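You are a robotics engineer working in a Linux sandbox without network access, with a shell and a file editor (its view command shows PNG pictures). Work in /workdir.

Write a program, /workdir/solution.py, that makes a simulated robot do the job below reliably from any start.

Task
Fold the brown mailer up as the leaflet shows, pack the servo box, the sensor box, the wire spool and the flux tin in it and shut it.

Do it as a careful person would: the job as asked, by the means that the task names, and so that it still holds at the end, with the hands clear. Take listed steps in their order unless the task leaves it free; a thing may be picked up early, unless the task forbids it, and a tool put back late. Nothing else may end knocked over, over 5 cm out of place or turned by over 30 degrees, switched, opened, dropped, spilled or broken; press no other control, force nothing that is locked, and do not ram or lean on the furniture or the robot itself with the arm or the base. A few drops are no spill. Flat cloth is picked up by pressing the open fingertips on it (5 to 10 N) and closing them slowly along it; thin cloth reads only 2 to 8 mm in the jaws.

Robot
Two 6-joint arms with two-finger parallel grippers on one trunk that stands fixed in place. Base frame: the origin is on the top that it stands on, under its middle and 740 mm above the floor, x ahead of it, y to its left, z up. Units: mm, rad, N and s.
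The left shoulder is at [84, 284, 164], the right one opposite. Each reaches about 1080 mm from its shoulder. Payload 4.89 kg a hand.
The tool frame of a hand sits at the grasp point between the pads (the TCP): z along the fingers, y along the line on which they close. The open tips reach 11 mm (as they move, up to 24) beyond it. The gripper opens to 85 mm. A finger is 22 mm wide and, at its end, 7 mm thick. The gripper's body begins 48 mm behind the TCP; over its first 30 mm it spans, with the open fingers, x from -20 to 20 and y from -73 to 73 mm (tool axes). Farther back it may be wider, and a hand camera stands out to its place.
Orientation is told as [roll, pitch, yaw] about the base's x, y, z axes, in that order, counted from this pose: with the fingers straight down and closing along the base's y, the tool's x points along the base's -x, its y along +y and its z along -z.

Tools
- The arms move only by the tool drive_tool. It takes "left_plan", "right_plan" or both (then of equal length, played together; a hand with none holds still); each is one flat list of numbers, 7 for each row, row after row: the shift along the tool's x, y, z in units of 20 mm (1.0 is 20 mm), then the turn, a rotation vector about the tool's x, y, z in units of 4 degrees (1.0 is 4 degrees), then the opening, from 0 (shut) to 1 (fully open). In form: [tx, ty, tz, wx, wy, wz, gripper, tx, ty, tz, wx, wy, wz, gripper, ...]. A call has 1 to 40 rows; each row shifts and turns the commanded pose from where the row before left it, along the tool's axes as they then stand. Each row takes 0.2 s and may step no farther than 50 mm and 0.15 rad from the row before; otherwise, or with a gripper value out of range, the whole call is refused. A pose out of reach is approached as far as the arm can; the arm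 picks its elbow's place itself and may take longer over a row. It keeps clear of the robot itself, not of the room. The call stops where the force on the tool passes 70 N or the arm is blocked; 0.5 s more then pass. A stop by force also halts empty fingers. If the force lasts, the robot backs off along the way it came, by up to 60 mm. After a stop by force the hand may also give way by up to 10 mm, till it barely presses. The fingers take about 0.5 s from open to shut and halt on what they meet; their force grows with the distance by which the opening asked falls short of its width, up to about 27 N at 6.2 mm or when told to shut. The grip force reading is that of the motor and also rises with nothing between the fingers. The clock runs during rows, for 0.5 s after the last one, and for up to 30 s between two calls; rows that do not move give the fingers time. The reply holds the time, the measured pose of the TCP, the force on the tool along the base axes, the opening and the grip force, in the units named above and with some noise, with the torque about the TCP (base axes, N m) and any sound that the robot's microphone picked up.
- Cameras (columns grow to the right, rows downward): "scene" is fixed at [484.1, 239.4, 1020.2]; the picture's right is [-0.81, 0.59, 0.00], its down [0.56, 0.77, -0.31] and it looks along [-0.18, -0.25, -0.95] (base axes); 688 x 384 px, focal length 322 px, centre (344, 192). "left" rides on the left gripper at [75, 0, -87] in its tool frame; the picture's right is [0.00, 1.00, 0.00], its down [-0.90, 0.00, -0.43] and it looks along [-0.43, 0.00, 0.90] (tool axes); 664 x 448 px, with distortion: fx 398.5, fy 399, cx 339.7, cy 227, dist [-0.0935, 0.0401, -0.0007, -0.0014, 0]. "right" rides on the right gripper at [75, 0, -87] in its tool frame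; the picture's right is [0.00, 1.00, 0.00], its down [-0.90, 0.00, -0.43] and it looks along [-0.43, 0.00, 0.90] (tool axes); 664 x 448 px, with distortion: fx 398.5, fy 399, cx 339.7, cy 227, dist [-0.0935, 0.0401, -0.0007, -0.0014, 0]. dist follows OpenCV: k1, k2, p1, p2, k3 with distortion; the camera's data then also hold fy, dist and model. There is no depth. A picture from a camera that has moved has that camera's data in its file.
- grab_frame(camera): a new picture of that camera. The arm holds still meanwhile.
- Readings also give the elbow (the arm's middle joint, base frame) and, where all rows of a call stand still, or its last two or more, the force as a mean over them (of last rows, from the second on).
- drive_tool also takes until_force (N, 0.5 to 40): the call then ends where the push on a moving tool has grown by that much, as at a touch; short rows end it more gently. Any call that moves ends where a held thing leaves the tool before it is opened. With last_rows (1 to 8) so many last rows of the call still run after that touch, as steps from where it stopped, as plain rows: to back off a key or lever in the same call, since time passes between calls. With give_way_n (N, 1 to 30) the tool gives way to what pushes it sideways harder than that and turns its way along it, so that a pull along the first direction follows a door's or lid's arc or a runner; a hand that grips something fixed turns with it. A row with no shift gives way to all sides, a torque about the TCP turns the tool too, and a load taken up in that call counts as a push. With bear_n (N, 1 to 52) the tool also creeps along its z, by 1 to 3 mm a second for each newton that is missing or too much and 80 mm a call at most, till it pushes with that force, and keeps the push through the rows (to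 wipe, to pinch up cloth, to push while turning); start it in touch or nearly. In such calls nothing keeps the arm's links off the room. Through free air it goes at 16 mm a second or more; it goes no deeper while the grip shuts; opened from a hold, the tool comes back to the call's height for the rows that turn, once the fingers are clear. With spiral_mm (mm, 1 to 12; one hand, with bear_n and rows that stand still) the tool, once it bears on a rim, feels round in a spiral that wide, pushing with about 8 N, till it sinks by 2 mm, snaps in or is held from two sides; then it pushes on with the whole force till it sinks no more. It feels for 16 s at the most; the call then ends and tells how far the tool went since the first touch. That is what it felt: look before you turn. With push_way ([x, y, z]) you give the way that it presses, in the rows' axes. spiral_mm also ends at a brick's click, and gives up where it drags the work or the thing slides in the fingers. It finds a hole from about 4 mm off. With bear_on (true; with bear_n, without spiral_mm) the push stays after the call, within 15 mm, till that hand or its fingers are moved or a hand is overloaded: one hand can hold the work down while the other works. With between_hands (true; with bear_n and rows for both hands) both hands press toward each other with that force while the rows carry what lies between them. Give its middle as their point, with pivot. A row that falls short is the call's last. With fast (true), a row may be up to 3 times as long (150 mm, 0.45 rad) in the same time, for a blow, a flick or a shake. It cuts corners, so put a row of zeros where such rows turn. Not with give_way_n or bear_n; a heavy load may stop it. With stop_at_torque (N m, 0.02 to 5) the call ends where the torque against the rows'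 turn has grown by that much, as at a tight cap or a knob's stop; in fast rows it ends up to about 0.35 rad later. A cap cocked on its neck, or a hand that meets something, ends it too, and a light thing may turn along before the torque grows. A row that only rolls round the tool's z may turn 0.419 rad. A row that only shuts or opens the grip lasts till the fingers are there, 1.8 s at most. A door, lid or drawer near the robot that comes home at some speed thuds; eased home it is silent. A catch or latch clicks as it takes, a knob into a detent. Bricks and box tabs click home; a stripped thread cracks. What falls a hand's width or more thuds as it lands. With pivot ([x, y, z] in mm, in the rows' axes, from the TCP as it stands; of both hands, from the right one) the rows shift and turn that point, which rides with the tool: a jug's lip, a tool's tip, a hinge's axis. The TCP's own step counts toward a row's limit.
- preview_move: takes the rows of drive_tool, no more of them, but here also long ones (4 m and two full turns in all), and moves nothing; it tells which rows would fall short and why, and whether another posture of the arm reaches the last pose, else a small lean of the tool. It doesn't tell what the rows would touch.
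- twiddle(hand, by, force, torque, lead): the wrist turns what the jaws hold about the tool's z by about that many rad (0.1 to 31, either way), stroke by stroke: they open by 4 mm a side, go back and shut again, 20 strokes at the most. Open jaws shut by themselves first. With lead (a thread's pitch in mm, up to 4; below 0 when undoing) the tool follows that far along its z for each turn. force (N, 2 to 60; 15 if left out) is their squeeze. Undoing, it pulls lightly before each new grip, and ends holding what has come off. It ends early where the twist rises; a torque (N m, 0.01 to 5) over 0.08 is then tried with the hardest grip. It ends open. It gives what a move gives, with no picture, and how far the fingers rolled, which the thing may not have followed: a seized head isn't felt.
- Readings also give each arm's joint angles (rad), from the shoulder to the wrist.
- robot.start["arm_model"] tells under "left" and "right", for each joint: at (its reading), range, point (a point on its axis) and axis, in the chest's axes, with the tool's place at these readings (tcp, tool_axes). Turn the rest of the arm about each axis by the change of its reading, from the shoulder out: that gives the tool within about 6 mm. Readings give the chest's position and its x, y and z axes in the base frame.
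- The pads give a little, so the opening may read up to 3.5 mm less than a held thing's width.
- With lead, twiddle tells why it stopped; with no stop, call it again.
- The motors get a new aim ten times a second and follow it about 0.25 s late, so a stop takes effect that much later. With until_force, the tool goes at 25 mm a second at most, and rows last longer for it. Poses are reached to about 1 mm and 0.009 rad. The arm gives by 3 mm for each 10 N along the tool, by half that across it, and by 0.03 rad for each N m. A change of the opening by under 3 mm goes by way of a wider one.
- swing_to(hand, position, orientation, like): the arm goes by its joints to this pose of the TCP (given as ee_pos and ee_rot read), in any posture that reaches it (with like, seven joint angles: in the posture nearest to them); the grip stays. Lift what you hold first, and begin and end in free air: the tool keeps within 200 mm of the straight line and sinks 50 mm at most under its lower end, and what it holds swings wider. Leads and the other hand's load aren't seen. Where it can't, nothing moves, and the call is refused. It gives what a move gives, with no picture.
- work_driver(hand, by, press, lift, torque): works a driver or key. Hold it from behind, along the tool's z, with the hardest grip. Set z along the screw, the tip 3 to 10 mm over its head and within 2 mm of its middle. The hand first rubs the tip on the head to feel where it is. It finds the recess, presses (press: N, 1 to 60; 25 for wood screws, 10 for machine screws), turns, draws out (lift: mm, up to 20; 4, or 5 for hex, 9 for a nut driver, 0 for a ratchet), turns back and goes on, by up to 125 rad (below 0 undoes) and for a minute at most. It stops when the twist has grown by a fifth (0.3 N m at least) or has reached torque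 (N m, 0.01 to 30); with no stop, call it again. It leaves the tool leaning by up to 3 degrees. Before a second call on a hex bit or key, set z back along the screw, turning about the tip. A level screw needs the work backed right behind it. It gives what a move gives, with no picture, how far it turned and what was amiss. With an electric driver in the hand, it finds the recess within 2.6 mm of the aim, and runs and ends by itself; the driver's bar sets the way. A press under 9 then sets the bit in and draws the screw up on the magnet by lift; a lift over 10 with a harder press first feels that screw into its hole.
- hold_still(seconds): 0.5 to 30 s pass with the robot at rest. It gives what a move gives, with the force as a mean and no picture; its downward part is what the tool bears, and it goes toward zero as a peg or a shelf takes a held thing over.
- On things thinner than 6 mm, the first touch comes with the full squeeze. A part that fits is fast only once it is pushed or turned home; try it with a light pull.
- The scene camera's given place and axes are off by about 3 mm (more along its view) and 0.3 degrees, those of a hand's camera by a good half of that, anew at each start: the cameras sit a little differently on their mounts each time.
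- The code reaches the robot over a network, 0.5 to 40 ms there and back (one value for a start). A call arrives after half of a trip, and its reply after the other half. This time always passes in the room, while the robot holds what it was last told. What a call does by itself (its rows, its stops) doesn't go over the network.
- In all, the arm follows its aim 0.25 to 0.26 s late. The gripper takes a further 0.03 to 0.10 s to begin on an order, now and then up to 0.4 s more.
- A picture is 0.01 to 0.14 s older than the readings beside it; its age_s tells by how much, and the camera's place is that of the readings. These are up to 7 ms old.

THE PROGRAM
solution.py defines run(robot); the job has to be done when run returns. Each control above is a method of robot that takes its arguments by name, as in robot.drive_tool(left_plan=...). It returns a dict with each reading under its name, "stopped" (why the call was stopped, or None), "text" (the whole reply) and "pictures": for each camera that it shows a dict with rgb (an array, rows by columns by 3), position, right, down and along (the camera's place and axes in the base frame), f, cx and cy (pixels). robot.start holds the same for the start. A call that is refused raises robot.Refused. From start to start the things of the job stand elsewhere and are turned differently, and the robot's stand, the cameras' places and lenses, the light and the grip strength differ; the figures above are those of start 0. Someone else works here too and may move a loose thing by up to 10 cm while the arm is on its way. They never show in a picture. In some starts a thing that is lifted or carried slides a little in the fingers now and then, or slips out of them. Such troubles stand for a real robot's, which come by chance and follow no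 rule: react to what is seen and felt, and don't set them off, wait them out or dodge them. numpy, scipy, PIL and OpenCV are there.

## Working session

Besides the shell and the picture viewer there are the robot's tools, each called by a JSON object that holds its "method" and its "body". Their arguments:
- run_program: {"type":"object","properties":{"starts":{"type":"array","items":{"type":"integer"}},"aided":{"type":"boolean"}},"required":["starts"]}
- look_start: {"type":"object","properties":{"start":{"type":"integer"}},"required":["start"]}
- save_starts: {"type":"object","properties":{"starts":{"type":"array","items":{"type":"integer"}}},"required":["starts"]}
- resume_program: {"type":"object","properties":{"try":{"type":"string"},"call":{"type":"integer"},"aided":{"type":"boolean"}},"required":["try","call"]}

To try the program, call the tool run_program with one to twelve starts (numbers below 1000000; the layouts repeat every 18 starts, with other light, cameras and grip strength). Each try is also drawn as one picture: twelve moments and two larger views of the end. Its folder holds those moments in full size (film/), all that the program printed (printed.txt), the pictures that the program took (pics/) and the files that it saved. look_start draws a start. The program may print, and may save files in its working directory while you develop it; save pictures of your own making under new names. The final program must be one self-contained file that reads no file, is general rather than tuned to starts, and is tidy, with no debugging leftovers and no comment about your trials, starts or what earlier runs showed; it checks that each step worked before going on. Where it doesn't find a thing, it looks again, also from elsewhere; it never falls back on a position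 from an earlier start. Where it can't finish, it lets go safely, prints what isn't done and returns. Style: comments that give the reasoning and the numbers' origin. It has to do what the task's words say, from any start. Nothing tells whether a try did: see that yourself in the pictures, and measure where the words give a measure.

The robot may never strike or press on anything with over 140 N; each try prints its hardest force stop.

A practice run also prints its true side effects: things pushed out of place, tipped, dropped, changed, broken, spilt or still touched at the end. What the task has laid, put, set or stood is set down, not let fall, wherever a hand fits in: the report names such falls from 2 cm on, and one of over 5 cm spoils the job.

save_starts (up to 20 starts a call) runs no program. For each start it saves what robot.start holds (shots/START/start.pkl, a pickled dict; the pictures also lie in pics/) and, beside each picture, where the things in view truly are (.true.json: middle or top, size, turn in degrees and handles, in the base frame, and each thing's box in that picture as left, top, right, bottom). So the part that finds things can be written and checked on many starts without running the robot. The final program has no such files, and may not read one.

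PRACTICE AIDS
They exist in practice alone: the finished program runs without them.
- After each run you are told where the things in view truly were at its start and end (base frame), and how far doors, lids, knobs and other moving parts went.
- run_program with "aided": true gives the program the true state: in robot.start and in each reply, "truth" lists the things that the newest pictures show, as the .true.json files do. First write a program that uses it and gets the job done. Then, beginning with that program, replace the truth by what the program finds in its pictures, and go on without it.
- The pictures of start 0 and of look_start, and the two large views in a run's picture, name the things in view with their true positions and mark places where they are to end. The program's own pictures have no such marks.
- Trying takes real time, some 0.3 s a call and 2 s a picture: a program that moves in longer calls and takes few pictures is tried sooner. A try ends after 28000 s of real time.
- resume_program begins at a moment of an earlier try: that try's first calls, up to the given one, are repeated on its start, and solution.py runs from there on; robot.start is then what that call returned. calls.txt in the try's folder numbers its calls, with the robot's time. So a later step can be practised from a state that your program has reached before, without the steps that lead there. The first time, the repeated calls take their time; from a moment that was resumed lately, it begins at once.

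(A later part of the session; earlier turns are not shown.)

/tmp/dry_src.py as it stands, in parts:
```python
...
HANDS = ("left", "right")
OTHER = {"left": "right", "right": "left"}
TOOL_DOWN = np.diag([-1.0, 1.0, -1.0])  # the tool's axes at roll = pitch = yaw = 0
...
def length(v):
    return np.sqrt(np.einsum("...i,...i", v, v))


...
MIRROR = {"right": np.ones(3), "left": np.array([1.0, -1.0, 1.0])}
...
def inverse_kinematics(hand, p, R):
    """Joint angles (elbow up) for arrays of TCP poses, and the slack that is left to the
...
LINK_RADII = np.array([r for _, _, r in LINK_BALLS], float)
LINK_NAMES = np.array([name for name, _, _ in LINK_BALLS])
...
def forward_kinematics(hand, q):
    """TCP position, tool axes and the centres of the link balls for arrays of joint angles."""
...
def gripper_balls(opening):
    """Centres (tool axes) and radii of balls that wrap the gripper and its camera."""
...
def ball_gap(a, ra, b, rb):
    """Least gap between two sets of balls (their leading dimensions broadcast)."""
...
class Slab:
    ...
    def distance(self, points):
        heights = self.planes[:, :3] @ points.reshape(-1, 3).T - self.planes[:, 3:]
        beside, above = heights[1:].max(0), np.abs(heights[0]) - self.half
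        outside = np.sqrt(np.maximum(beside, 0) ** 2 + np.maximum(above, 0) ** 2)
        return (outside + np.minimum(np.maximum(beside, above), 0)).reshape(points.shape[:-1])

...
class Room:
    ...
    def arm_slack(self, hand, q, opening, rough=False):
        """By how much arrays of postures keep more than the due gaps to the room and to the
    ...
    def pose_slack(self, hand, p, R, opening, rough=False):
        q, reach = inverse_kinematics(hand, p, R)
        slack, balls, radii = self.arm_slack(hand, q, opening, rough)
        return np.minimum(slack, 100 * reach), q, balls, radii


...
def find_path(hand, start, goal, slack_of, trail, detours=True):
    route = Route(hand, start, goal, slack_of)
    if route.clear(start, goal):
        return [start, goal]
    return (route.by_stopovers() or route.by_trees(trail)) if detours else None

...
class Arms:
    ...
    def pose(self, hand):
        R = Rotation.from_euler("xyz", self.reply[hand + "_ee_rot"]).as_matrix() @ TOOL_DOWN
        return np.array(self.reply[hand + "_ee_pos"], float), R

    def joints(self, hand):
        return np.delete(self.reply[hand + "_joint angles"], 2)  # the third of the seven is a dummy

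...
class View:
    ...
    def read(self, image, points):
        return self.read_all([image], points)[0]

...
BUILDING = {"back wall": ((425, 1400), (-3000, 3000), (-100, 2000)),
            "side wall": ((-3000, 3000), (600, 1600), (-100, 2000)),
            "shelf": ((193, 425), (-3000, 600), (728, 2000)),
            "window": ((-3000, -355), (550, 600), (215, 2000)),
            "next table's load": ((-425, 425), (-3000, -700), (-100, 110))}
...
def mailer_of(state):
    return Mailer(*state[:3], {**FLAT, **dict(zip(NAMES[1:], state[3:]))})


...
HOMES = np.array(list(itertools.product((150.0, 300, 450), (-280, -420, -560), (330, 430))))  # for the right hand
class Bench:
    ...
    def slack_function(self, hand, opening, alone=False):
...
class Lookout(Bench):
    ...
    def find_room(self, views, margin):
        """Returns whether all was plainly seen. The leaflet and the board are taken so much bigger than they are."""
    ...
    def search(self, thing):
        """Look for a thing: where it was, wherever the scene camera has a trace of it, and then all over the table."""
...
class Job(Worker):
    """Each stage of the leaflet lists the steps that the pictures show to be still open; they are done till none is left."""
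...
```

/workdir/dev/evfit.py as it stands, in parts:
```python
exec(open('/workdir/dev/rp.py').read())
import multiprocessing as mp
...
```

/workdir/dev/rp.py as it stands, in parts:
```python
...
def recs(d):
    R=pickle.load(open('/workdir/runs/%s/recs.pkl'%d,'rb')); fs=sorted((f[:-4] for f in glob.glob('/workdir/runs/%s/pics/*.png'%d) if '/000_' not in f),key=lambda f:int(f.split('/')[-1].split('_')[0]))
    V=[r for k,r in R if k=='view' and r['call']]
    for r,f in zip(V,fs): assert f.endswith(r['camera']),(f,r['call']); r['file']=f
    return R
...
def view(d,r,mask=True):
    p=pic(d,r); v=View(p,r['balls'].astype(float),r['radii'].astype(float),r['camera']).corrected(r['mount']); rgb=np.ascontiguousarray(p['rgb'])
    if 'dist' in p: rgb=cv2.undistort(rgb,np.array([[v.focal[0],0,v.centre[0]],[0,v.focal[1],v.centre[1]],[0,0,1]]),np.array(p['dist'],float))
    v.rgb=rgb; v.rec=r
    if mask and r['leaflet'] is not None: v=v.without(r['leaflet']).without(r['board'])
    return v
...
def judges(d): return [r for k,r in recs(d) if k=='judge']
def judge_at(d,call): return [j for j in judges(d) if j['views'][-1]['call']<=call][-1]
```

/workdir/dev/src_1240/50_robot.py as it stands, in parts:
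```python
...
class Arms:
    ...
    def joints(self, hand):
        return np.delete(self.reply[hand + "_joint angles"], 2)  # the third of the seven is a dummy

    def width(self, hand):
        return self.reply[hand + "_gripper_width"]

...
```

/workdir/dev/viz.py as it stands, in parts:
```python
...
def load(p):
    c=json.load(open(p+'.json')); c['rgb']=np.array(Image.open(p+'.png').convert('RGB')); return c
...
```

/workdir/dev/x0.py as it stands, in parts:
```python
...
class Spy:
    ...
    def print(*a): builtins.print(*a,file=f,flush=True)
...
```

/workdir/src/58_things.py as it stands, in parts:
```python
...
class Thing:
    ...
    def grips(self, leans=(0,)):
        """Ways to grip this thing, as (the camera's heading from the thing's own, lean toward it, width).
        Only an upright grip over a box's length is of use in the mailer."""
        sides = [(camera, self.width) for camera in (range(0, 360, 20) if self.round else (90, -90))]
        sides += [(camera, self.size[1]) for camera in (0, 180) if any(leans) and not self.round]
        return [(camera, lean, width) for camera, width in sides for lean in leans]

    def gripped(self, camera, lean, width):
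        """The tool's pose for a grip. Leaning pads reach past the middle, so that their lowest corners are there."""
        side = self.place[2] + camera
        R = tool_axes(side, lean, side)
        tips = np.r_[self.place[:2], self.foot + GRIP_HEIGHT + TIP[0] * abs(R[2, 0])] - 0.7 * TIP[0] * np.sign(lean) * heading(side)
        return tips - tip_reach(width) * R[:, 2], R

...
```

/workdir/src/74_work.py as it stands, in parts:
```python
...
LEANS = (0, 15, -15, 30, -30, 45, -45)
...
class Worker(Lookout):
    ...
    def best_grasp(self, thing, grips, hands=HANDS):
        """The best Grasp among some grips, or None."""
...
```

```bash
cd /workdir && cat src/54_room.py; sed -n 1,140p src/72_look.py
```

```text
# ---------------------------------------------------------------------------- finding the room
# Sizes as measured in the pictures.
TABLE = np.array([850.0, 1200.0])
BOARD, BOARD_TOP = np.array([190.0, 240.0]), 8.0
LEAFLET_WIDTH, LEAFLET_FOOT, LEAFLET_SLOPE = 420.0, 96.0, np.array([0, 170.0, 265.0])
MAP_REACH = 1250.0


def top_view(views, evidence, cell, height=0.0):
    """The views' mean evidence on a level plane, as a square map round the base frame's origin (rows along x)."""
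    steps = np.arange(-MAP_REACH, MAP_REACH + cell / 2, cell)
    points = np.stack([*np.meshgrid(steps, steps, indexing="ij"), np.full((len(steps),) * 2, height)], -1)
    total = sum(view.read(evidence(view) * view.free, points) for view in views)
    return total / np.maximum(sum(view.read(view.free, points) for view in views), 1)


def best_place(evidence, cell, outlines, yaws, border=0.0):
    """The (x, y, yaw) at which some outlines gather most evidence on a map while a border round
    them gathers least, and the mean evidence that they gather there."""
    half = int((max(length(np.asarray(o)).max() for o in outlines) + border) / cell) + 2
    rows, columns = [np.flatnonzero((evidence > 0.3).any(axis)) for axis in (1, 0)]
    if not len(rows):
        return np.zeros(3), 0.0
    corner = np.maximum([rows[0] - half, columns[0] - half], 0)
    evidence, best = evidence[corner[0]:rows[-1] + half, corner[1]:columns[-1] + half].astype(np.float32), (-np.inf,)
    for yaw in yaws:
        shape = np.zeros((2 * half + 1,) * 2, np.float32)
        for outline in outlines:
            corners = (np.asarray(outline) @ turn(EZ, yaw)[:2, :2].T / cell + half)[:, ::-1]
            cv2.fillConvexPoly(shape, np.round(16 * corners).astype(np.int32), 1, shift=4)
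        around = cv2.dilate(shape, np.ones((2 * int(border / cell) + 1,) * 2)) - shape
        scores = cv2.filter2D(evidence, -1, shape - 0.7 * around, borderType=cv2.BORDER_CONSTANT) / shape.sum()
        best = max(best, (scores.max(), yaw, np.unravel_index(scores.argmax(), scores.shape)))
    return np.array([*((corner + best[2]) * cell - MAP_REACH), best[1]]), best[0]


def climb(score, start, steps, rounds=4):
    """A local maximum of a function of arrays of places, by grids that get finer."""
    offsets = np.array(sorted(itertools.product((-1, 0, 1), repeat=len(start)), key=np.count_nonzero))
    place, steps = np.array(start, float), np.array(steps, float)
    for _ in range(40):
        scores = score(place + offsets * steps)
        place = place + offsets[scores.argmax()] * steps
        if scores.argmax() == 0:
            steps, rounds = steps / 2, rounds - 1
            if not rounds:
                break
    return place, scores.max()


def centred(size):
    return rectangle(-size[0] / 2, size[0] / 2, -size[1] / 2, size[1] / 2)


def find_table(views):
    # What is neither green nor brown may still lie on the table, so it counts for less.
    evidence = top_view(views, lambda v: v.green + 0.4 * v.brown - 0.5 * (1 - v.green - v.brown), 10.0)
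    yaw = best_place(evidence, 10.0, [centred(TABLE)], range(0, 180, 4))[0][2]
    place = best_place(evidence, 10.0, [centred(TABLE)], yaw + np.arange(-3, 3.1, 0.5))[0]
    return Slab(place * [1, 1, 0], turn(EZ, place[2]), centred(TABLE), 0.0)


def leaflet_slab(place):
    axes = turn(EZ, place[2])
    up = axes @ unit(LEAFLET_SLOPE)
    return Slab(place * [1, 1, 0] - LEAFLET_FOOT * axes[:, 1], np.column_stack([axes[:, 0], up, np.cross(axes[:, 0], up)]),
                rectangle(-LEAFLET_WIDTH / 2, LEAFLET_WIDTH / 2, 0, length(LEAFLET_SLOPE)), 5.0)


def leaflet_points(across, up):
    """Points of the leaflet's face in its own frame, from shares of its width and its height."""
    return np.outer(np.ravel(across) - 0.5, EX) * LEAFLET_WIDTH + np.outer(up, LEAFLET_SLOPE) - LEAFLET_FOOT * EY


def find_leaflet(views, table):
    """The leaflet leans back on its stand. It has to hide the table wherever that looks white, and nowhere where it looks green."""
    maps = []
    for view in views:
        rays = view.rays(4)
        on_table = view.enlarged(table.distance(view.eye + rays * (view.eye[2] / np.maximum(-rays[..., 2:], 1e-3))) < 1)
        green = view.green * view.free > 0.5
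        table_light = np.median(view.light[green]) if green.sum() > 2000 else np.median(view.light) - 0.6
        white = (1 - view.green - view.brown) * ramp(view.light - table_light, 0.2, 0.45)
        maps.append(cv2.GaussianBlur(((white * on_table - 1.5 * view.green) * view.free).astype(np.float32), (0, 0), 3))

    def score(places, count):
        points, axes = placed(places, leaflet_points(*np.meshgrid(*[(np.arange(n) + 0.5) / n for n in (count + count // 3, count)])))
        normals, total = axes @ unit(np.cross(EX, LEAFLET_SLOPE)), 0
        for view, image in zip(views, maps):
            # Each point stands for as much of the table as its piece of the leaflet hides.
            rays = points - view.eye
            area = np.abs(_dot(rays, normals[:, None])) / length(rays) * np.minimum(view.eye[2] / np.maximum(-rays[..., 2], 1), 2) ** 2
            total = total + (view.read(image, points) * area).mean(1)
        return total

    spots = [table.at(x, y)[:2] for x in np.arange(-330, 331, 44) for y in np.arange(-400, 401, 50)]
    facing = np.degrees(np.arctan2(*table.axes[1::-1, 0])) + 90
    places = np.array([(*spot, facing + side + off) for spot in spots for side in (0, 180) for off in range(-45, 46, 15)])
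    starts = places[np.argsort(-score(places, 6))[:4]]
    place, cover = max((climb(lambda p: score(p, 18), start, (20, 20, 6)) for start in starts), key=lambda found: found[1])
    return climb(lambda p: leaflet_edges(views, p), place, (6, 6, 2))[0], cover


def leaflet_edges(views, places):
    """How sharply the table's green ends at the leaflet's edges, for an array of places."""
    total, along = 0, np.linspace(0.03, 0.97, 20)
    for by in (0.006, 0.012, 0.024):
        ends = [np.repeat([inset, 1 - inset], len(along)) for inset in (by, -by)]
        rims = [placed(places, leaflet_points(np.r_[along, along, end], np.r_[end, along, along]))[0] for end in ends]
        for view in views:
            (inside, inside_free), (outside, outside_free) = [view.read_all([view.green, view.free], rim) for rim in rims]
            total = total + ((outside - inside) * inside_free * outside_free).sum(1)
    return total


def brown_map(views, table, height):
    def evidence(view):
        return view.brown - view.green - 0.3 * (1 - view.green - view.brown)
    steps = np.arange(-MAP_REACH, MAP_REACH + 2.5, 5.0)
    near = table.distance(np.stack([*np.meshgrid(steps, steps, indexing="ij"), np.zeros((len(steps),) * 2)], -1)) < 150
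    return top_view(views, evidence, 5.0, height) * near


def find_blank(views, table):
    outlines = [panel[3] for panel in PANELS.values()]
    return best_place(brown_map(views, table, CARD), 5.0, outlines, range(0, 360, 5), 15.0)


def find_board(views, table, mailer):
    for slab in mailer.slabs().values():
        views = [view.without(slab.corners()) for view in views]
    return best_place(brown_map(views, table, BOARD_TOP), 5.0, [centred(BOARD)], range(0, 180, 4), 15.0)


# The table stands in a corner. The building's parts as blocks, measured in the pictures from the table's middle:
# the ranges toward the wall behind the leaflet, toward the wall at the packing board's end, and upward.
BUILDING = {"back wall": ((425, 1400), (-3000, 3000), (-100, 2000)),
            "side wall": ((-3000, 3000), (600, 1600), (-100, 2000)),
            "shelf": ((193, 425), (-3000, 600), (728, 2000)),
            "window": ((-3000, -355), (550, 600), (215, 2000)),
            "next table's load": ((-425, 425), (-3000, -700), (-100, 110))}


def walls_by(table, leaflet, board):
    signs = np.sign(_dot(table.axes.T[:2], np.array([heading(leaflet[2] + 90), board * [1, 1, 0] - table.origin])))
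    return [Slab(table.origin + np.mean(z) * EZ, table.axes, rectangle(*x, *y) * signs, np.ptp(z) / 2) for x, y, z in BUILDING.values()]

# ---------------------------------------------------------------------------- looking
CAMERA_PLACE, CAMERA_AXES = np.array([75.0, 0, -87]), unit([[0, 1, 0], [-0.9, 0, -0.43], [-0.43, 0, 0.9]])
CAMERA_FIELD = np.array([0.78, 0.53])  # tangents of half a picture's width and height
GAZE = unit([-0.23, 0, 0.97])  # the middle of what the fingers leave free of the picture, in tool axes
VIEW_TOOLS = np.array([tool_axes(side, lean, side + aside) for side in range(0, 360, 30)
                       for lean, aside in ((0, 0), (18, 0), (35, 0), (-15, 0), (25, 90), (25, -90))])
LOAD_CORNERS = np.array(list(itertools.product((-26, 26), (-31, 31), (0, 32))))  # round a thing in the fingers, in tool axes
SEEN, HINTED = 0.42, 0.2  # scores of a thing that is plainly seen, and of a trace that is worth a closer look


class Lookout(Bench):
    """Keeps track of the room, the mailer and the things to pack."""

    def __init__(self, robot):
        super().__init__(robot)
        self.mounts = {camera: np.zeros(6) for camera in CAMERA_SLOTS}
        self.things, self.board = things_to_pack(), None
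        self.doubted = False  # whether a glance has led to a second look since the last step

    def view(self, camera, picture=None):
        balls, radii = zip(*[self.arms.balls(hand) for hand in HANDS])
        return View(picture or self.arms.picture(camera), np.vstack(balls), np.concatenate(radii), camera).corrected(self.mounts[camera])

    def of_mailer(self, view):
        """The board and the leaflet's drawings are as brown as the mailer, and the things hide parts of it."""
        hulls = [self.leaflet.corners(), self.board.corners(BOARD_TOP / 2)]
        for thing in self.things:
            if thing.packed:
                thing.place = self.spot_for(thing)
            if thing.place is not None:
                slab = thing.slab().grown(5)
                hulls.append(np.vstack([slab.corners(slab.half), slab.corners(-slab.half)]))
        if self.arms.carrying:
            p, R = self.arms.pose(self.arms.carrying)
            hulls.append(p + LOAD_CORNERS @ R.T)
        return functools.reduce(View.without, hulls, view)

    def telling(self, eye, shown):
        """Narrows a viewpoint's shown() to the points that of_mailer leaves in its picture."""
        return lambda points: shown(points) & ~(self.leaflet.met_by(eye, points) | self.board.met_by(eye, points))

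    def spot_for(self, thing):
        return self.mailer.place + self.mailer.axes @ [*thing.spot, 0]

    def view_from_best(self, target, distances, doubt, hands=HANDS):
        """Take a free hand to a viewpoint, and a picture from there. doubt(hand, eye, axes, shown) is what
        a viewpoint would leave open, where shown(points) tells which of some points it sees."""
        arms, R = self.arms, np.tile(VIEW_TOOLS, (len(distances), 1, 1))
        eyes = target - np.repeat(distances, len(VIEW_TOOLS))[:, None] * (R @ GAZE)
        p, options, rated = eyes - R @ CAMERA_PLACE, [], []
        for hand in hands:
            if not self.holding or self.holding[0] != hand:
                q, reach = inverse_kinematics(hand, p, R)
                some = np.flatnonzero(reach > 0)
                costs = (length((q[some] - arms.joints(hand)) * JOINT_SWEEP) / 600
                         - comfort(self.slack_function(hand, arms.opening[hand])(q[some]) - 5))
                options += [(cost, hand, i, q[i]) for cost, i in zip(costs, some) if np.isfinite(cost)]
        for cost, hand, i, q in sorted(options, key=lambda option: option[0])[:90]:
            if len(rated) > 9 and cost > min(rated)[0]:
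                break
            own, other = self.room.arm_slack(hand, q, arms.opening[hand])[1:], arms.balls(OTHER[hand])
            balls, radii = np.vstack([own[0], other[0], MAST_BALLS[:, :3]]), np.r_[own[1], other[1], MAST_BALLS[:, 3]]
            axes = CAMERA_AXES @ R[i].T

            def shown(points):
                rays = unit(points - eyes[i])
                framed = (np.abs(rays @ axes[:2].T) < (rays @ axes[2])[:, None] * CAMERA_FIELD).all(1)
                return framed & ~hidden(eyes[i], rays, balls, radii + 5)
            rated.append((cost + doubt(hand, eyes[i], axes, shown), hand, i))
        for detours, count in ((False, 10), (True, 3)):
            for _, hand, i in sorted(rated)[:count]:
                path = self.path_to(hand, p[i], R[i], arms.opening[hand], detours=detours)
                if path:
                    arms.follow(hand, path, rest=2)
                    return self.view(hand)
        raise Trouble("no hand gets to where it could look")

    def view_points(self, points, distances, facing=EZ):
        return self.view_from_best(points.mean(0), distances, lambda hand, eye, axes, shown: 12 * (1 - shown(points).mean())
                                   + 4 * (1 - unit(eye - points.mean(0)) @ facing))

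    def view_mailer(self, state, information, wanted, contest=None, distances=(300, 380), hands=HANDS, earlier=()):
        """A view from where the standard deviations of a state would come closest to the wanted ones, and a contest be settled.
        One from the same side as an earlier one would only repeat its mistakes."""
        rims = Rims(state)
        weights = 0.3 + np.minimum(length(rims.motions[3:]).T @ (1 / wanted[3:SHAPE]), 1)

        def doubt(hand, eye, axes, shown):
            shown = self.telling(eye, shown)
            visible = shown(rims.points)
            return (((sigmas(information + rims.promise(hand, eye, axes, visible)) / wanted) ** 2).sum() + 3 * (1 - visible.mean())
                    + (4 * contest.doubts(eye, shown).sum() if contest else 0)
                    + 3 * sum(ramp(length(eye - view.eye), 160, 40) for view in earlier))
        return self.of_mailer(self.view_from_best(weights @ rims.points / weights.sum(), distances, doubt, hands))

    def find_room(self, views, margin):
        """Returns whether all was plainly seen. The leaflet and the board are taken so much bigger than they are."""
        table = find_table(views)
        leaflet, leaflet_score = find_leaflet(views, table)
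        self.leaflet = leaflet_slab(leaflet)
        views = [view.without(self.leaflet.corners()) for view in views]
        blank, blank_score = find_blank(views, table)
        self.mailer = Mailer(*blank)
        board, board_score = find_board(views, table, self.mailer)
        self.board = Slab([*board[:2], BOARD_TOP / 2], turn(EZ, board[2]), centred(BOARD), BOARD_TOP / 2)
        loaded_board = Slab([*board[:2], 13], self.board.axes, centred(BOARD), 14)
        self.room = Room(table, walls_by(table, leaflet, board), [self.leaflet.grown(margin), loaded_board.grown(margin / 4)])
        return min(leaflet_score, blank_score, board_score) > 0.25

    def survey(self):
        """A first guess at the room from the start's pictures is enough to go and look at its parts."""
        views = [self.view(camera, picture) for camera, picture in self.arms.robot.start["pictures"].items()]
        self.find_room(views, 40)
        for hand in HANDS:
            with contextlib.suppress(Trouble):
                self.rise_over_leaflet(hand)
        for distances in ((450, 550), (350, 620), (400, 500)):
            for points, facing in ((self.board.corners(), EZ), (self.leaflet.corners(), self.leaflet.axes[:, 2]),
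                                   (self.mailer.origin + rim_points(FLAT) @ self.mailer.axes.T, EZ)):
                with contextlib.suppress(Trouble):
                    views.append(self.view_points(np.vstack([points, points.mean(0)]), distances, facing))
            views.append(self.view("scene"))
            if self.find_room(views, 0):
                break
            self.find_room(views, 40)
            views = views[-8:]
        else:
            raise Trouble("the blank, the board or the leaflet was not found")
        self.calibrate()
        for view in views:
            self.note_things(view)

    def calibrate(self):
        """The flat blank, seen from several sides, tells how the hands' cameras sit on their mounts."""
        state, views = state_of(self.mailer), []
        spread, wanted = spreads(30, 0.01, 0.65), spreads(1.0, np.inf, 0.16)
        wanted[CAMERA_SLOTS["scene"]] = np.inf
        fit = Fit(state, np.diag(spread ** -2.0), spread, 1.0)
        for hand in HANDS:
```

```bash
cd /workdir && sed -n '/^def wall(/,/^class Spy/p' dev/x0.py
```

```text
def wall(point,inward):
    n=heading(inward); return Slab(np.array([*point,0.])-n*500,np.column_stack([np.cross(EZ,n),EZ,n]),rectangle(-3000,3000,-100,2000),500)
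def leaflet_true(c,yaw):
    M=turn(EZ,yaw); up=unit(M@[0,170,265.]); x=M[:,0]
    return Slab(np.array([c[0],c[1],0])+M@[0,-96,0],np.column_stack([x,up,np.cross(x,up)]),rectangle(-212,212,0,318),5)
LAY={0:((306,-88,73),(-180,-100,90),(258,287,13),420),1:((32,-217,-38),(367,54,-42),(368,-481,127),'B'),2:((323,-148,96),(-176,-100,89),(234,256,-99),420),3:((302,-85,120),(-180,-100,105),(275,279,32),420),
5:((302,-85,62),(-180,-20,90),(273,366,-10),420),6:((213,-89,70),(-228,-100,100),(238,346,-11),368),7:((212,-92,62),(-228,-100,85),(120,240,99),368),8:((13,-237,5),(367,27,-37),(414,-552,24),'B'),9:((252,-144,57),(-180,-100,90),(81,229,97),420),
10:((21,-196,-24),(341,66,-41),(450,-440,0),'B'),11:((126,80,-87),(528,144,-100),(254,-313,166),'C'),12:((200,-107,127),(-228,-100,90),(255,263,-100),368),13:((62,-210,-40),(402,15,-58),(400,-520,0),'B'),14:((56,-205,-65),(361,45,-56),(376,-535,73),'B'),
15:((32,-207,-16),(352,60,-32),(406,-560,148),'B'),16:((149,-39,-96),(527,122,-86),(264,-382,-29),'C'),17:((253,-73,103),(-228,-100,105),(208,251,-87),368)}
def true_room(k):
    m,l,bd,fam=LAY[k]; corner,inw={'B':((365,-810),45),'C':((-70,-590),0)}.get(fam) or ((fam,530),180)
    c=np.array([*corner,0.]); table=Slab(c,turn(EZ,inw),rectangle(0,850,0,1200),0)
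    return Room(table,[wall(corner,inw+90),wall((c+850*heading(inw))[:2],inw+180)],[leaflet_true(l,l[2]),Slab([bd[0],bd[1],13],turn(EZ,bd[2]),rectangle(-95,95,-120,120),14)])
class Spy:
```

```bash
cd /workdir && cat > dev/rm.py <<'E'
# rebuild the room and arm state of a run from its saved pictures
exec(open('/workdir/dev/rp.py').read())
class Dummy: pass
def q_from_balls(hand,balls):
    n=len(gripper_balls(85.)[1])+len(LINK_RADII); b=balls[:n] if hand=='left' else balls[n:]
    g=b[:-len(LINK_RADII)].astype(float); w=float(length(g[0]-g[1])-6); c=gripper_balls(round(w,1))[0]
    R=Rotation.align_vectors(g-g.mean(0),c-c.mean(0))[0].as_matrix(); p=g.mean(0)-R@c.mean(0)
    return p,R,inverse_kinematics(hand,p,R)[0],w
def reply_of(r):
    l={'time':0,'text':'','stopped':None}
    for h in HANDS:
        p,R,q,w=q_from_balls(h,r['balls'])
        l.update({h+'_ee_pos':p,h+'_ee_rot':Rotation.from_matrix(R@TOOL_DOWN).as_euler('xyz'),h+'_gripper_width':w,h+'_joint angles':np.insert(q,2,0),h+'_force':np.zeros(3)})
    return l
def job_at(d,call):
    V=[r for k,r in recs(d) if k=='view']; j0=judges(d)[0]['views'][0]['call']
    rob=Dummy(); rob.start=reply_of([r for r in V if r['call']<=call][-1]); b=Job(rob)
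    b.find_room([view(d,r,False) for r in V if r['call']<j0],0); b.mailer=mailer_of(judge_at(d,max(call,j0))['state'])
    return b
E
cat > /tmp/a.py <<'E'
exec(open('/workdir/dev/rm.py').read())
b=job_at('054_start71',17); a=b.arms; q=a.joints('left'); print(a.pose('left')[0],np.degrees(q))
sl=b.slack_function('left',85.); print(sl(q))
s,balls,radii=b.room.arm_slack('left',q,85.)
names=np.r_[['g']*(len(radii)-len(LINK_RADII)),LINK_NAMES]
for nm,w in zip(list(BUILDING)+['leaflet','board'],b.room.walls+b.room.things):
    d=w.distance(balls)-radii; print(nm,d.min().round(1),names[d.argmin()],balls[d.argmin()])
print(b.room.turn_limit)
for i in range(6):
    for dd in (-.3,-.1,-.03,.03,.1,.3): print(i,dd,sl(q+dd*np.eye(6)[i]).round(1),end=' | ')
    print()
for p in HOMES*MIRROR['left']:
    g,r=inverse_kinematics('left',p,TOOL_DOWN); t=time.time(); 
    print(p,np.degrees(g),r.round(2),sl(g).round(1), sl(g)>0 and r>0 and bool(find_path('left',q,g,sl,[])),round(time.time()-t,1))
E
python3 /tmp/a.py
```

```text
[402.2 391.  245.4] [-18.1 -23.6 123.3  99.7  90.  -18.1]
-45.96907967963131
back wall 325.8 elbow [-95.5 348.  553.4]
side wall -29.8 wrist1 [266.9 483.  487.4]
shelf 172.6 elbow [-95.5 348.  553.4]
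window -31.0 wrist1 [266.9 483.  487.4]
next table's load 983.1 shoulder [105.  282.3 164. ]
leaflet 317.6 shoulder [105.  282.3 164. ]
board 8.0 foot [ 60.  420.   24.6]
{'left': np.float64(inf), 'right': np.float64(inf)}
0 -0.3 -102.9 | 0 -0.1 -65.1 | 0 -0.03 -50.9 | 0 0.03 -47.8 | 0 0.1 -51.4 | 0 0.3 -30.9 | 
1 -0.3 -11.2 | 1 -0.1 -34.1 | 1 -0.03 -41.7 | 1 0.03 -55.1 | 1 0.1 -75.5 | 1 0.3 -85.8 | 
2 -0.3 -48.1 | 2 -0.1 -50.4 | 2 -0.03 -47.7 | 2 0.03 -44.1 | 2 0.1 -42.1 | 2 0.3 -33.1 | 
3 -0.3 -46.0 | 3 -0.1 -46.0 | 3 -0.03 -46.0 | 3 0.03 -46.0 | 3 0.1 -46.0 | 3 0.3 -46.0 | 
4 -0.3 -46.0 | 4 -0.1 -46.0 | 4 -0.03 -46.0 | 4 0.03 -46.0 | 4 0.1 -46.0 | 4 0.3 -50.2 | 
5 -0.3 -46.0 | 5 -0.1 -46.0 | 5 -0.03 -46.0 | 5 0.03 -46.0 | 5 0.1 -46.0 | 5 0.3 -46.0 | 
[150. 280. 330.] [  3.6 -56.3 120.2  64.   90.    3.6] -0.09 24.4 False 0.0
[150. 280. 430.] [  3.6 -48.8 103.2  54.4  90.    3.6] -0.09 24.4 False 0.0
[150. 420. 330.] [-73.2 -65.9 119.2  53.2  90.  -73.2] -0.85 -42.6 False 0.0
[150. 420. 430.] [-73.2 -56.5 102.3  45.7  90.  -73.2] -0.85 -2.7 False 0.0
[150. 560. 330.] [-110.9  -56.3  120.2   64.    90.  -110.9] -0.09 -136.3 False 0.0
[150. 560. 430.] [-110.9  -48.8  103.2   54.4   90.  -110.9] -0.09 -136.3 False 0.0
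[300. 280. 330.] [  1.4 -35.  116.2  81.2  90.    1.4] 0.77 17.1 False 1.7
[300. 280. 430.] [  1.4 -31.3  99.6  68.3  90.    1.4] 1.03 17.1 False 1.7
[300. 420. 330.] [-33.9 -41.6 118.3  76.7  90.  -33.9] 0.65 -32.4 False 0.0
[300. 420. 430.] [-33.9 -36.9 101.5  64.6  90.  -33.9] 0.65 -32.4 False 0.0
[300. 560. 330.] [-59.1 -35.  116.2  81.2  90.  -59.1] 0.77 -137.6 False 0.0
[300. 560. 430.] [-59.1 -31.3  99.6  68.3  90.  -59.1] 1.03 -137.6 False 0.0
[450. 280. 330.] [  0.9 -13.6 104.3  90.7  90.    0.9] 0.98 -23.6 False 0.0
[450. 280. 430.] [  0.9 -12.1  88.4  76.4  90.    0.9] 1.14 -23.6 False 0.0
[450. 420. 330.] [-20.1 -17.2 106.9  89.7  90.  -20.1] 0.94 -88.5 False 0.0
[450. 420. 430.] [-20.1 -15.4  90.9  75.5  90.  -20.1] 1.19 -88.5 False 0.0
[450. 560. 330.] [-38.6 -13.6 104.3  90.7  90.  -38.6] 0.98 -160.8 False 0.0
[450. 560. 430.] [-38.6 -12.1  88.4  76.4  90.  -38.6] 1.14 -160.8 False 0.0
```

```bash
cd /workdir && cat > /tmp/a.py <<'E'
import json,glob,numpy as np,re
np.set_printoptions(precision=0,suppress=True,linewidth=200)
out={}
for d in glob.glob('shots/*')+glob.glob('runs/*_start*'):
    k=int(re.search(r'(\d+)$',d)[1]); row=[]
    try:
        for h in('left','right'):
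            j=json.load(open(d+'/pics/000_%s.json'%h)); A=np.array([j['right'],j['down'],j['along']]); C=np.array([[0,1,0],[-.903,0,-.43],[-.43,0,.903]]); R=(C.T@A).T
            row+=[*(j['position']-R@[75,0,-87]),np.degrees(np.arctan2(-R[1,0],-R[0,0]))]
        out[k]=row
    except Exception as e: pass
for k in sorted(out,key=lambda k:(k%18,k)): print(k%18,k,np.array(out[k]))
E
python3 /tmp/a.py; cat runs/054_start63/log.txt | sed -n '/pack the servo/,$p' | grep -v judge | cut -c1-200 | head -70
```

```text
0 0 [338. 334. 305.  -0. 475.  25. 291.   0.]
0 18 [298. 369. 254.  -0. 475.  18. 300.  -0.]
0 54 [295. 371. 241.  -0. 474.  30. 300.  -0.]
1 1 [ 470.  -65.  270.    0.  206. -783.  271.    0.]
1 19 [ 560.  -37.  323.    0.  205. -785.  291.    0.]
1 73 [ 471.  -56.  253.   -0.  390. -403.  234.   -0.]
2 2 [337. 334. 288.   0. 556. -65. 293.  -0.]
2 56 [340. 332. 270.   0. 475.  -4. 283.  -0.]
2 74 [414. 378. 297.   0. 561. -22. 308.   0.]
3 3 [307. 362. 320.  -0. 388.  34. 332.  -0.]
3 57 [421. 371. 321.   0. 474.  13. 319.   0.]
5 5 [294. 373. 252.  -0. 475.   2. 339.  -0.]
5 59 [276. 387. 313.   0. 473.  31. 250.   0.]
6 6 [306. 363. 305.   0. 474.  24. 272.   0.]
6 78 [314. 356. 247.  -0. 473.  25. 241.  -0.]
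7 7 [283. 382. 281.  -0. 468.  77. 273.   0.]
7 61 [268. 392. 263.   0. 475.  20. 251.   0.]
8 8 [ 473.  -38.  302.    0.  205. -786.  260.    0.]
8 62 [ 474.   -5.  264.    0.  205. -796.  313.    0.]
9 9 [302. 367. 333.  -0. 475.  19. 248.  -0.]
9 63 [338. 333. 255.   0. 559. -37. 267.  -0.]
10 10 [ 388.  -20.  247.    0.  163. -803.  278.    0.]
10 64 [ 475.   -4.  236.   -0.  333. -452.  252.   -0.]
11 11 [ 386.  -45.  317.   -0.  391. -403.  276.   -0.]
11 65 [ 471.  -60.  250.    0.  390. -404.  314.    0.]
11 83 [ 472.  -47.  257.    0.  415. -428.  320.   -0.]
12 12 [402. 392. 320.   0. 474.  -7. 258.   0.]
12 66 [418. 374. 339.  -0. 475.  12. 243.  -0.]
13 31 [ 387.  -27.  266.    0.  196. -825.  266.    0.]
13 49 [ 387.  -39.  281.    0.  196. -825.  272.    0.]
14 14 [ 387.  -37.  339.    0.  196. -826.  272.    0.]
14 68 [ 384.  -58.  335.   -0.  196. -826.  272.   -0.]
15 15 [ 386.  -43.  302.   -0.  343. -502.  246.    0.]
15 69 [ 472.  -49.  249.   -0.  205. -798.  263.   -0.]
16 16 [ 474.  -11.  265.    0.  338. -449.  275.    0.]
16 70 [ 469.  -70.  255.    0.  391. -457.  304.    0.]
16 88 [ 387.  -25.  340.    0.  380. -414.  280.    0.]
17 17 [317. 354. 321.   0. 474.  28. 254.   0.]
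17 71 [403. 391. 245.   0. 386.  37. 318.   0.]
[354 t763] pack the servo box
[357 t770]     things 357 right serv [0.5 0.9 0.4 0. ]
[364 t780]     glance m0.98 s0.00 moved [ 0.2  0.3 -0.1] err [0.2 2.  0.3]  
[364 t780]     slide_in -0.5 [-0.9 -0.5 16.4]
[372 t791]     things 372 right serv [0.6 0.3 0.8 0. ] in box at [  0.4 -16.8  12. ] -0
[372 t791] pack the sensor box
[374 t795]     things 374 right sens [-1.4 -0.5  0.2 -0.5] wire [-1.1 -0.2  0.   0. ] flux [ 0.1 -0.9  0.  -0.5]
[376 t800]     things 376 right sens [-0.1 -0.2  0.2 -0.5] wire [0.9 0.2 0.  0. ] flux [ 0.2  0.5  0.  -0.5]
[377 t802] (the left arm cannot make way)
[379 t807]     look err [ 0.9 -0.4  0.1]  
[381 t814]     things 381 right sens [ 0.4  0.3  0.2 -0.5] wire [0.7 1.1 0.  0. ] flux [ 0.4  1.   0.  -0.5]
[383 t816]     things 383 right sens [ 0.3  0.5 -1.  -0.5] wire [0.5 1.3 0.  0. ] flux [ 0.1  1.4  0.  -0.5]
[384 t817] (the left arm cannot make way)
[388 t829]     look err [ 1.1 -0.3  0.3] back=88(+0) o-=90(+0) t-=91(-1) i-=90(+0) 
[390 t834]     things 390 right sens [-0.5  0.2  0.2 -0.5] wire [0.8 0.3 0.  0. ] flux [ 0.2  0.7  0.  -0.5]
[390 t834]   slide left clamp [ 277.9  -78.  -163.7] [277.9 -22.  -43.7] 9
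[393 t845]     glance m0.99 s0.02 moved [3.6 0.4 0. ] err [-2.5  0.3  0.3]  
[404 t860]     things 404 right sens [ 1.   0.2 -1.  -0.5] wire [0.5 1.1 0.  0. ] flux [ 0.4  1.1  0.  -0.5]
[405 t863] (the left arm cannot make way)
[407 t865]     look err [-0.3  0.1  0.2] back=88(+0) o-=90(+0) t-=91(-1) i-=90(+0) 
[409 t871]     things 409 left sens MISSED wire MISSED flux MISSED
[411 t876]     things 411 right sens [-0.4 -0.6  0.2 -0.5] wire [-0.6 -1.2  0.   0. ] flux [-0.1  0.7  0.  -0.5]
[413 t878]     things 413 right sens [-0.1  0.   0.2 -0.5] wire MISSED flux [-0.1  0.6  0.  -0.5]
[414 t880] (the left arm cannot make way)
[419 t889]     look err [1.1 0.1 0.3] back=88(+0) o-=90(+0) t-=90(+0) i-=90(+0) 
[421 t893]     things 421 right sens [-0.2 -0.   0.2 -0.5] wire [0.2 0.7 0.  0. ] flux [ 0.5  0.3  0.  -0.5]
[423 t897]     things 423 right sens [-0.3 -7.9  1.4 -0.5] wire MISSED flux [-0.4  0.6  0.  -0.5]
[424 t899] (the left arm cannot make way)
[426 t904]     look err [-0.4  2.4  0.4] back=88(-0) o-=90(+0) t-=91(-1) i-=88(+2) 
[428 t908]     things 428 right sens MISSED wire [-0.1  0.9  0.   0. ] flux [-1.1 -0.1  0.  -0.5]
[430 t910]     things 430 right sens [ 0.5  0.3  0.2 -0.5] wire [0.6 1.1 0.  0. ] flux [ 0.2  0.7  0.  -0.5]
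[430 t910]   slide left clamp [280.3 -23.  -43.6] [280.3   5.  181.4] 10
[433 t917]     glance m0.99 s0.02 moved [-2.2  0.5 -0.1] err [-2.3  1.2  0.3]  
[444 t933]     things 444 right sens [ 0.3  1.1 -1.  -0.5] wire [0.8 1.4 0.  0. ] flux [-0.1  1.4  0.  -0.5]
[445 t935] (the left arm cannot make way)
[450 t947]     look err [ 1.   1.2 -0.2] back=88(-1) o-=90(+0) t-=91(-1) i-=88(+2) 
[452 t952]     things 452 right sens [-0.2  0.1  0.2 -0.5] wire [0.3 0.5 0.  0. ] flux [ 0.4  0.8  0.  -0.5]
[454 t956]     things 454 right sens [-0.3 -7.4  2.3 -0.5] wire MISSED flux [-0.2  0.7  0.  -0.5]
[455 t958] (the left arm cannot make way)
[457 t962]     look err [ 0.4 -1.8 -0.7] back=88(-1) o-=90(+0) t-=90(+0) i-=90(+0) 
[459 t970]     things 459 right sens [-0.2  0.5  2.3 -0.5] wire MISSED flux [ 0.   0.4  0.  -0.5]
[461 t971]     things 461 right sens [-0.4 -7.6  2.3 -0.5] wire MISSED flux [-0.4  1.   0.  -0.5]
[462 t973] (the left arm cannot make way)
[467 t980]     look err [ 1.1  1.  -0.4] back=88(-1) o-=90(+0) t-=91(-1) i-=90(+0) 
[469 t984]     things 469 right sens [-0.8  0.5  0.2 -0.5] wire [0.1 0.5 0.  0. ] flux [-0.1  1.1  0.  -0.5]
[469 t984]   slide left clamp [ 277.9    4.  -178.4] [277.9  32.   76.6] 9
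[472 t991]     glance m0.98 s0.00 moved [ 1.   1.5 -0.2] err [ 0.1 -0.4 -0.5]  
[483 t1008]     things 483 right sens [ 0.3  0.1  0.2 -0.5] wire [0.9 0.7 0.  0. ] flux [ 0.7  0.8  0.  -0.5]
[484 t1012] (the left arm cannot make way)
[486 t1015]     look err [ 1.9 -2.6 -0.1] back=87(+0) o-=90(+0) t-=91(-1) i-=90(+0) 
[488 t1019]     things 488 right sens [-0.5  0.4 -1.  -0.5] wire [0.3 0.5 0.  0. ] flux MISSED
[490 t1022]     things 490 right sens [ 0.3  0.3 -1.  -0.5] wire [0.8 0.6 0.  0. ] flux [ 0.3  0.9  0.  -0.5]
[491 t1026] (the left arm cannot make way)
[496 t1037]     look err [ 2.  -2.6 -0. ] back=87(+0) o-=90(+0) t-=91(-1) i-=90(+0) 
[498 t1042]     things 498 right sens [-0.2  0.2  0.2 -0.5] wire [-0.2  0.4  0.   0. ] flux [ 0.2  1.5  0.  -0.5]
[500 t1046]     things 500 right sens [ 0.4  0.6 -1.  -0.5] wire [0.5 0.5 0.  0. ] flux [ 0.3  1.3  0.  -0.5]
[501 t1048] (the left arm cannot make way)
[503 t1050]     look err [ 2.  -2.6 -0.1] back=87(+0) o-=90(+0) t-=91(-1) i-=90(+0) 
[506 t1053]     things 506 right sens [-0.   1.   0.2 -0.5] wire [0.7 0.5 0.  0. ] flux [ 0.2  1.1  0.  -0.5]
[506 t1053]   slide left clamp [280.   33.3  76.9] [280.   89.3 376.9] 5
[509 t1060]     glance m0.94 s0.00 moved [-0.5 -1.8 -0.2] err [ 0.1 -2.5 -0.3]  
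[520 t1074]     things 520 right sens [ 0.6  0.2  0.2 -0.5] wire [-0.   0.4  0.   0. ] flux [-0.1  0.6  0.  -0.5]
[521 t1077] (the left arm cannot make way)
[524 t1086] Not finished: the sensor box does not get to its place.
[524 t1086] Not packed: sensor box, wire spool, flux tin
[524 t1086] The mailer is not known to be shut.
[524 t1086] END cpu 52 real 671 3499 2
```

```bash
cd /workdir && cat src/58_things.py | sed -n 1,60p; cat > /tmp/a.py <<'E'
exec(open('/workdir/dev/rm.py').read())
d='054_start63'; b=job_at(d,376); a=b.arms
T={t['name']:t for k,r in recs(d) if k=='view' and r['call']<=376 for t in r['truth']}
for t in b.things: t.place=np.r_[T[t.name]['centre'][:2],T[t.name]['yaw']]; print(t.name,t.place,t.foot)
t=b.things[1]
print({h:(a.pose(h)[0],np.degrees(a.joints(h))) for h in HANDS},b.room.turn_limit)
for h in HANDS:
  for g in t.grips(LEANS):
    gr=b.best_grasp(t,[g],[h])
    if gr:
        p,R=t.gripped(*g); s,q,balls,radii=b.room.pose_slack(h,p-np.outer([0,100],R[:,2]),np.array([R,R]),gr.opening)
        Q=np.outer(np.arange(-3,3,.1),np.eye(6)[0]); sh=forward_kinematics(OTHER[h],Q)[2][:,LINK_NAMES=='shoulder']
        gap=ball_gap(sh[:,1:],LINK_RADII[LINK_NAMES=='shoulder'][1:],balls.reshape(-1,3),np.tile(radii,2))
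        print(h,g,round(gr.merit,1),gr.opening,s,np.degrees(Q[gap<29,0]).round()[[0,-1]] if (gap<29).any() else '')
E
python3 /tmp/a.py
```

```text
# ---------------------------------------------------------------------------- the things to pack
def ring(radius, z, count=20):
    return np.array([radius * heading(angle) + z * EZ for angle in np.arange(count) * 360 / count])


def frame(half_x, half_y, z):
    corners = np.array(rectangle(-half_x, half_x, -half_y, half_y))
    points = np.linspace(corners, np.roll(corners, -1, 0), 6, endpoint=False).reshape(-1, 2)
    return np.column_stack([points, np.full(len(points), z)])


class Thing:
    """A small box or a round thing, known by its colour: a hue and a least saturation in the plane of a
    View's two ratios. Its marks are rings of points that have to show that colour, or must not."""

    def __init__(self, name, size, hue, saturation, spot, coloured=None):
        self.name, self.size, self.hue, self.saturation, self.spot = name, np.array(size, float), hue, saturation, spot
        self.round, self.width, self.height = coloured is not None, size[0], size[2]
        self.place, self.foot, self.packed, self.missed_at = None, BOARD_TOP, False, np.full(2, np.inf)
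        if self.round:  # only a ring of the top, between two radii, has the colour
            inner, outer = coloured
            marks = [(ring(outer - 1.5, self.height), 1), (ring(outer + 1.5, self.height), -1)]
            marks += [(ring(inner + 1.5, self.height), 1), (ring(inner - 1.5, self.height), -1)] * (inner > 0)
        else:
            marks = [(frame(*(self.size[:2] / 2 - 1.5 * sign), z), sign) for sign in SIDES for z in (0, self.height)]
        self.marks = np.vstack([points for points, _ in marks])
        self.signs = np.concatenate([np.full(len(points), sign) for points, sign in marks])

    def slab(self):
        outline = ring(self.width / 2, 0, 12)[:, :2] if self.round else centred(self.size)
        return Slab([*self.place[:2], self.foot + self.height / 2], turn(EZ, self.place[2]), outline, self.height / 2)

    def grips(self, leans=(0,)):
        """Ways to grip this thing, as (the camera's heading from the thing's own, lean toward it, width).
        Only an upright grip over a box's length is of use in the mailer."""
        sides = [(camera, self.width) for camera in (range(0, 360, 20) if self.round else (90, -90))]
        sides += [(camera, self.size[1]) for camera in (0, 180) if any(leans) and not self.round]
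        return [(camera, lean, width) for camera, width in sides for lean in leans]

    def gripped(self, camera, lean, width):
        """The tool's pose for a grip. Leaning pads reach past the middle, so that their lowest corners are there."""
        side = self.place[2] + camera
        R = tool_axes(side, lean, side)
        tips = np.r_[self.place[:2], self.foot + GRIP_HEIGHT + TIP[0] * abs(R[2, 0])] - 0.7 * TIP[0] * np.sign(lean) * heading(side)
        return tips - tip_reach(width) * R[:, 2], R

    def colour(self, view, pixel):
        """Where a view has this thing's colour, with the white label of a box filled in; a pixel is so many mm."""
        a, b = view.ratios[..., 0], view.ratios[..., 1]
        off_hue = np.abs(wrap(np.degrees(np.arctan2(b, a)) - self.hue[0]))
        image = ramp(off_hue, 1.3 * self.hue[1], self.hue[1]) * ramp(np.hypot(a, b), 0.8 * self.saturation, 1.2 * self.saturation)
        image = (image * view.free).astype(np.float32)
        return image if self.round else cv2.morphologyEx(image, cv2.MORPH_CLOSE, np.ones((int(9 / pixel) * 2 + 1,) * 2))

    def scores(self, view, image, points):
        """For arrays of marks: the share of the coloured ones that show the colour, less that of the others."""
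        values, free = view.read_all([image, view.free], points)
        shares = [(values * free)[..., side].sum(-1) / np.maximum(free[..., side].sum(-1), 0.6 * side.sum())
                  for side in (self.signs > 0, self.signs < 0)]
servo box [274. -62.  16.] 8.0
sensor box [ 21. 267.  91.] 8.0
wire spool [135. 281.  97.] 8.0
flux tin [ 32. 177. 117.] 8.0
{'left': (array([458. , -10.2, 370.9]), array([ 34.1,  10.9,  74.5,  85.3,  90.2, 124.4])), 'right': (array([ 69.5, 118.4, 341.8]), array([ 65.2,  -6.9, 104.2, 112.2,  69.9,  38.1]))} {'left': np.float64(inf), 'right': np.float64(inf)}
right (90, 30, 50) -2.4 70 [-15.8  11.2] [-29.  97.]
right (-90, -30, 50) -2.4 70 [-15.8  11.2] [-46.  97.]
right (180, 15, np.float64(34.0)) -0.9 54.0 [-17.6   9.7] [-46.  69.]
```

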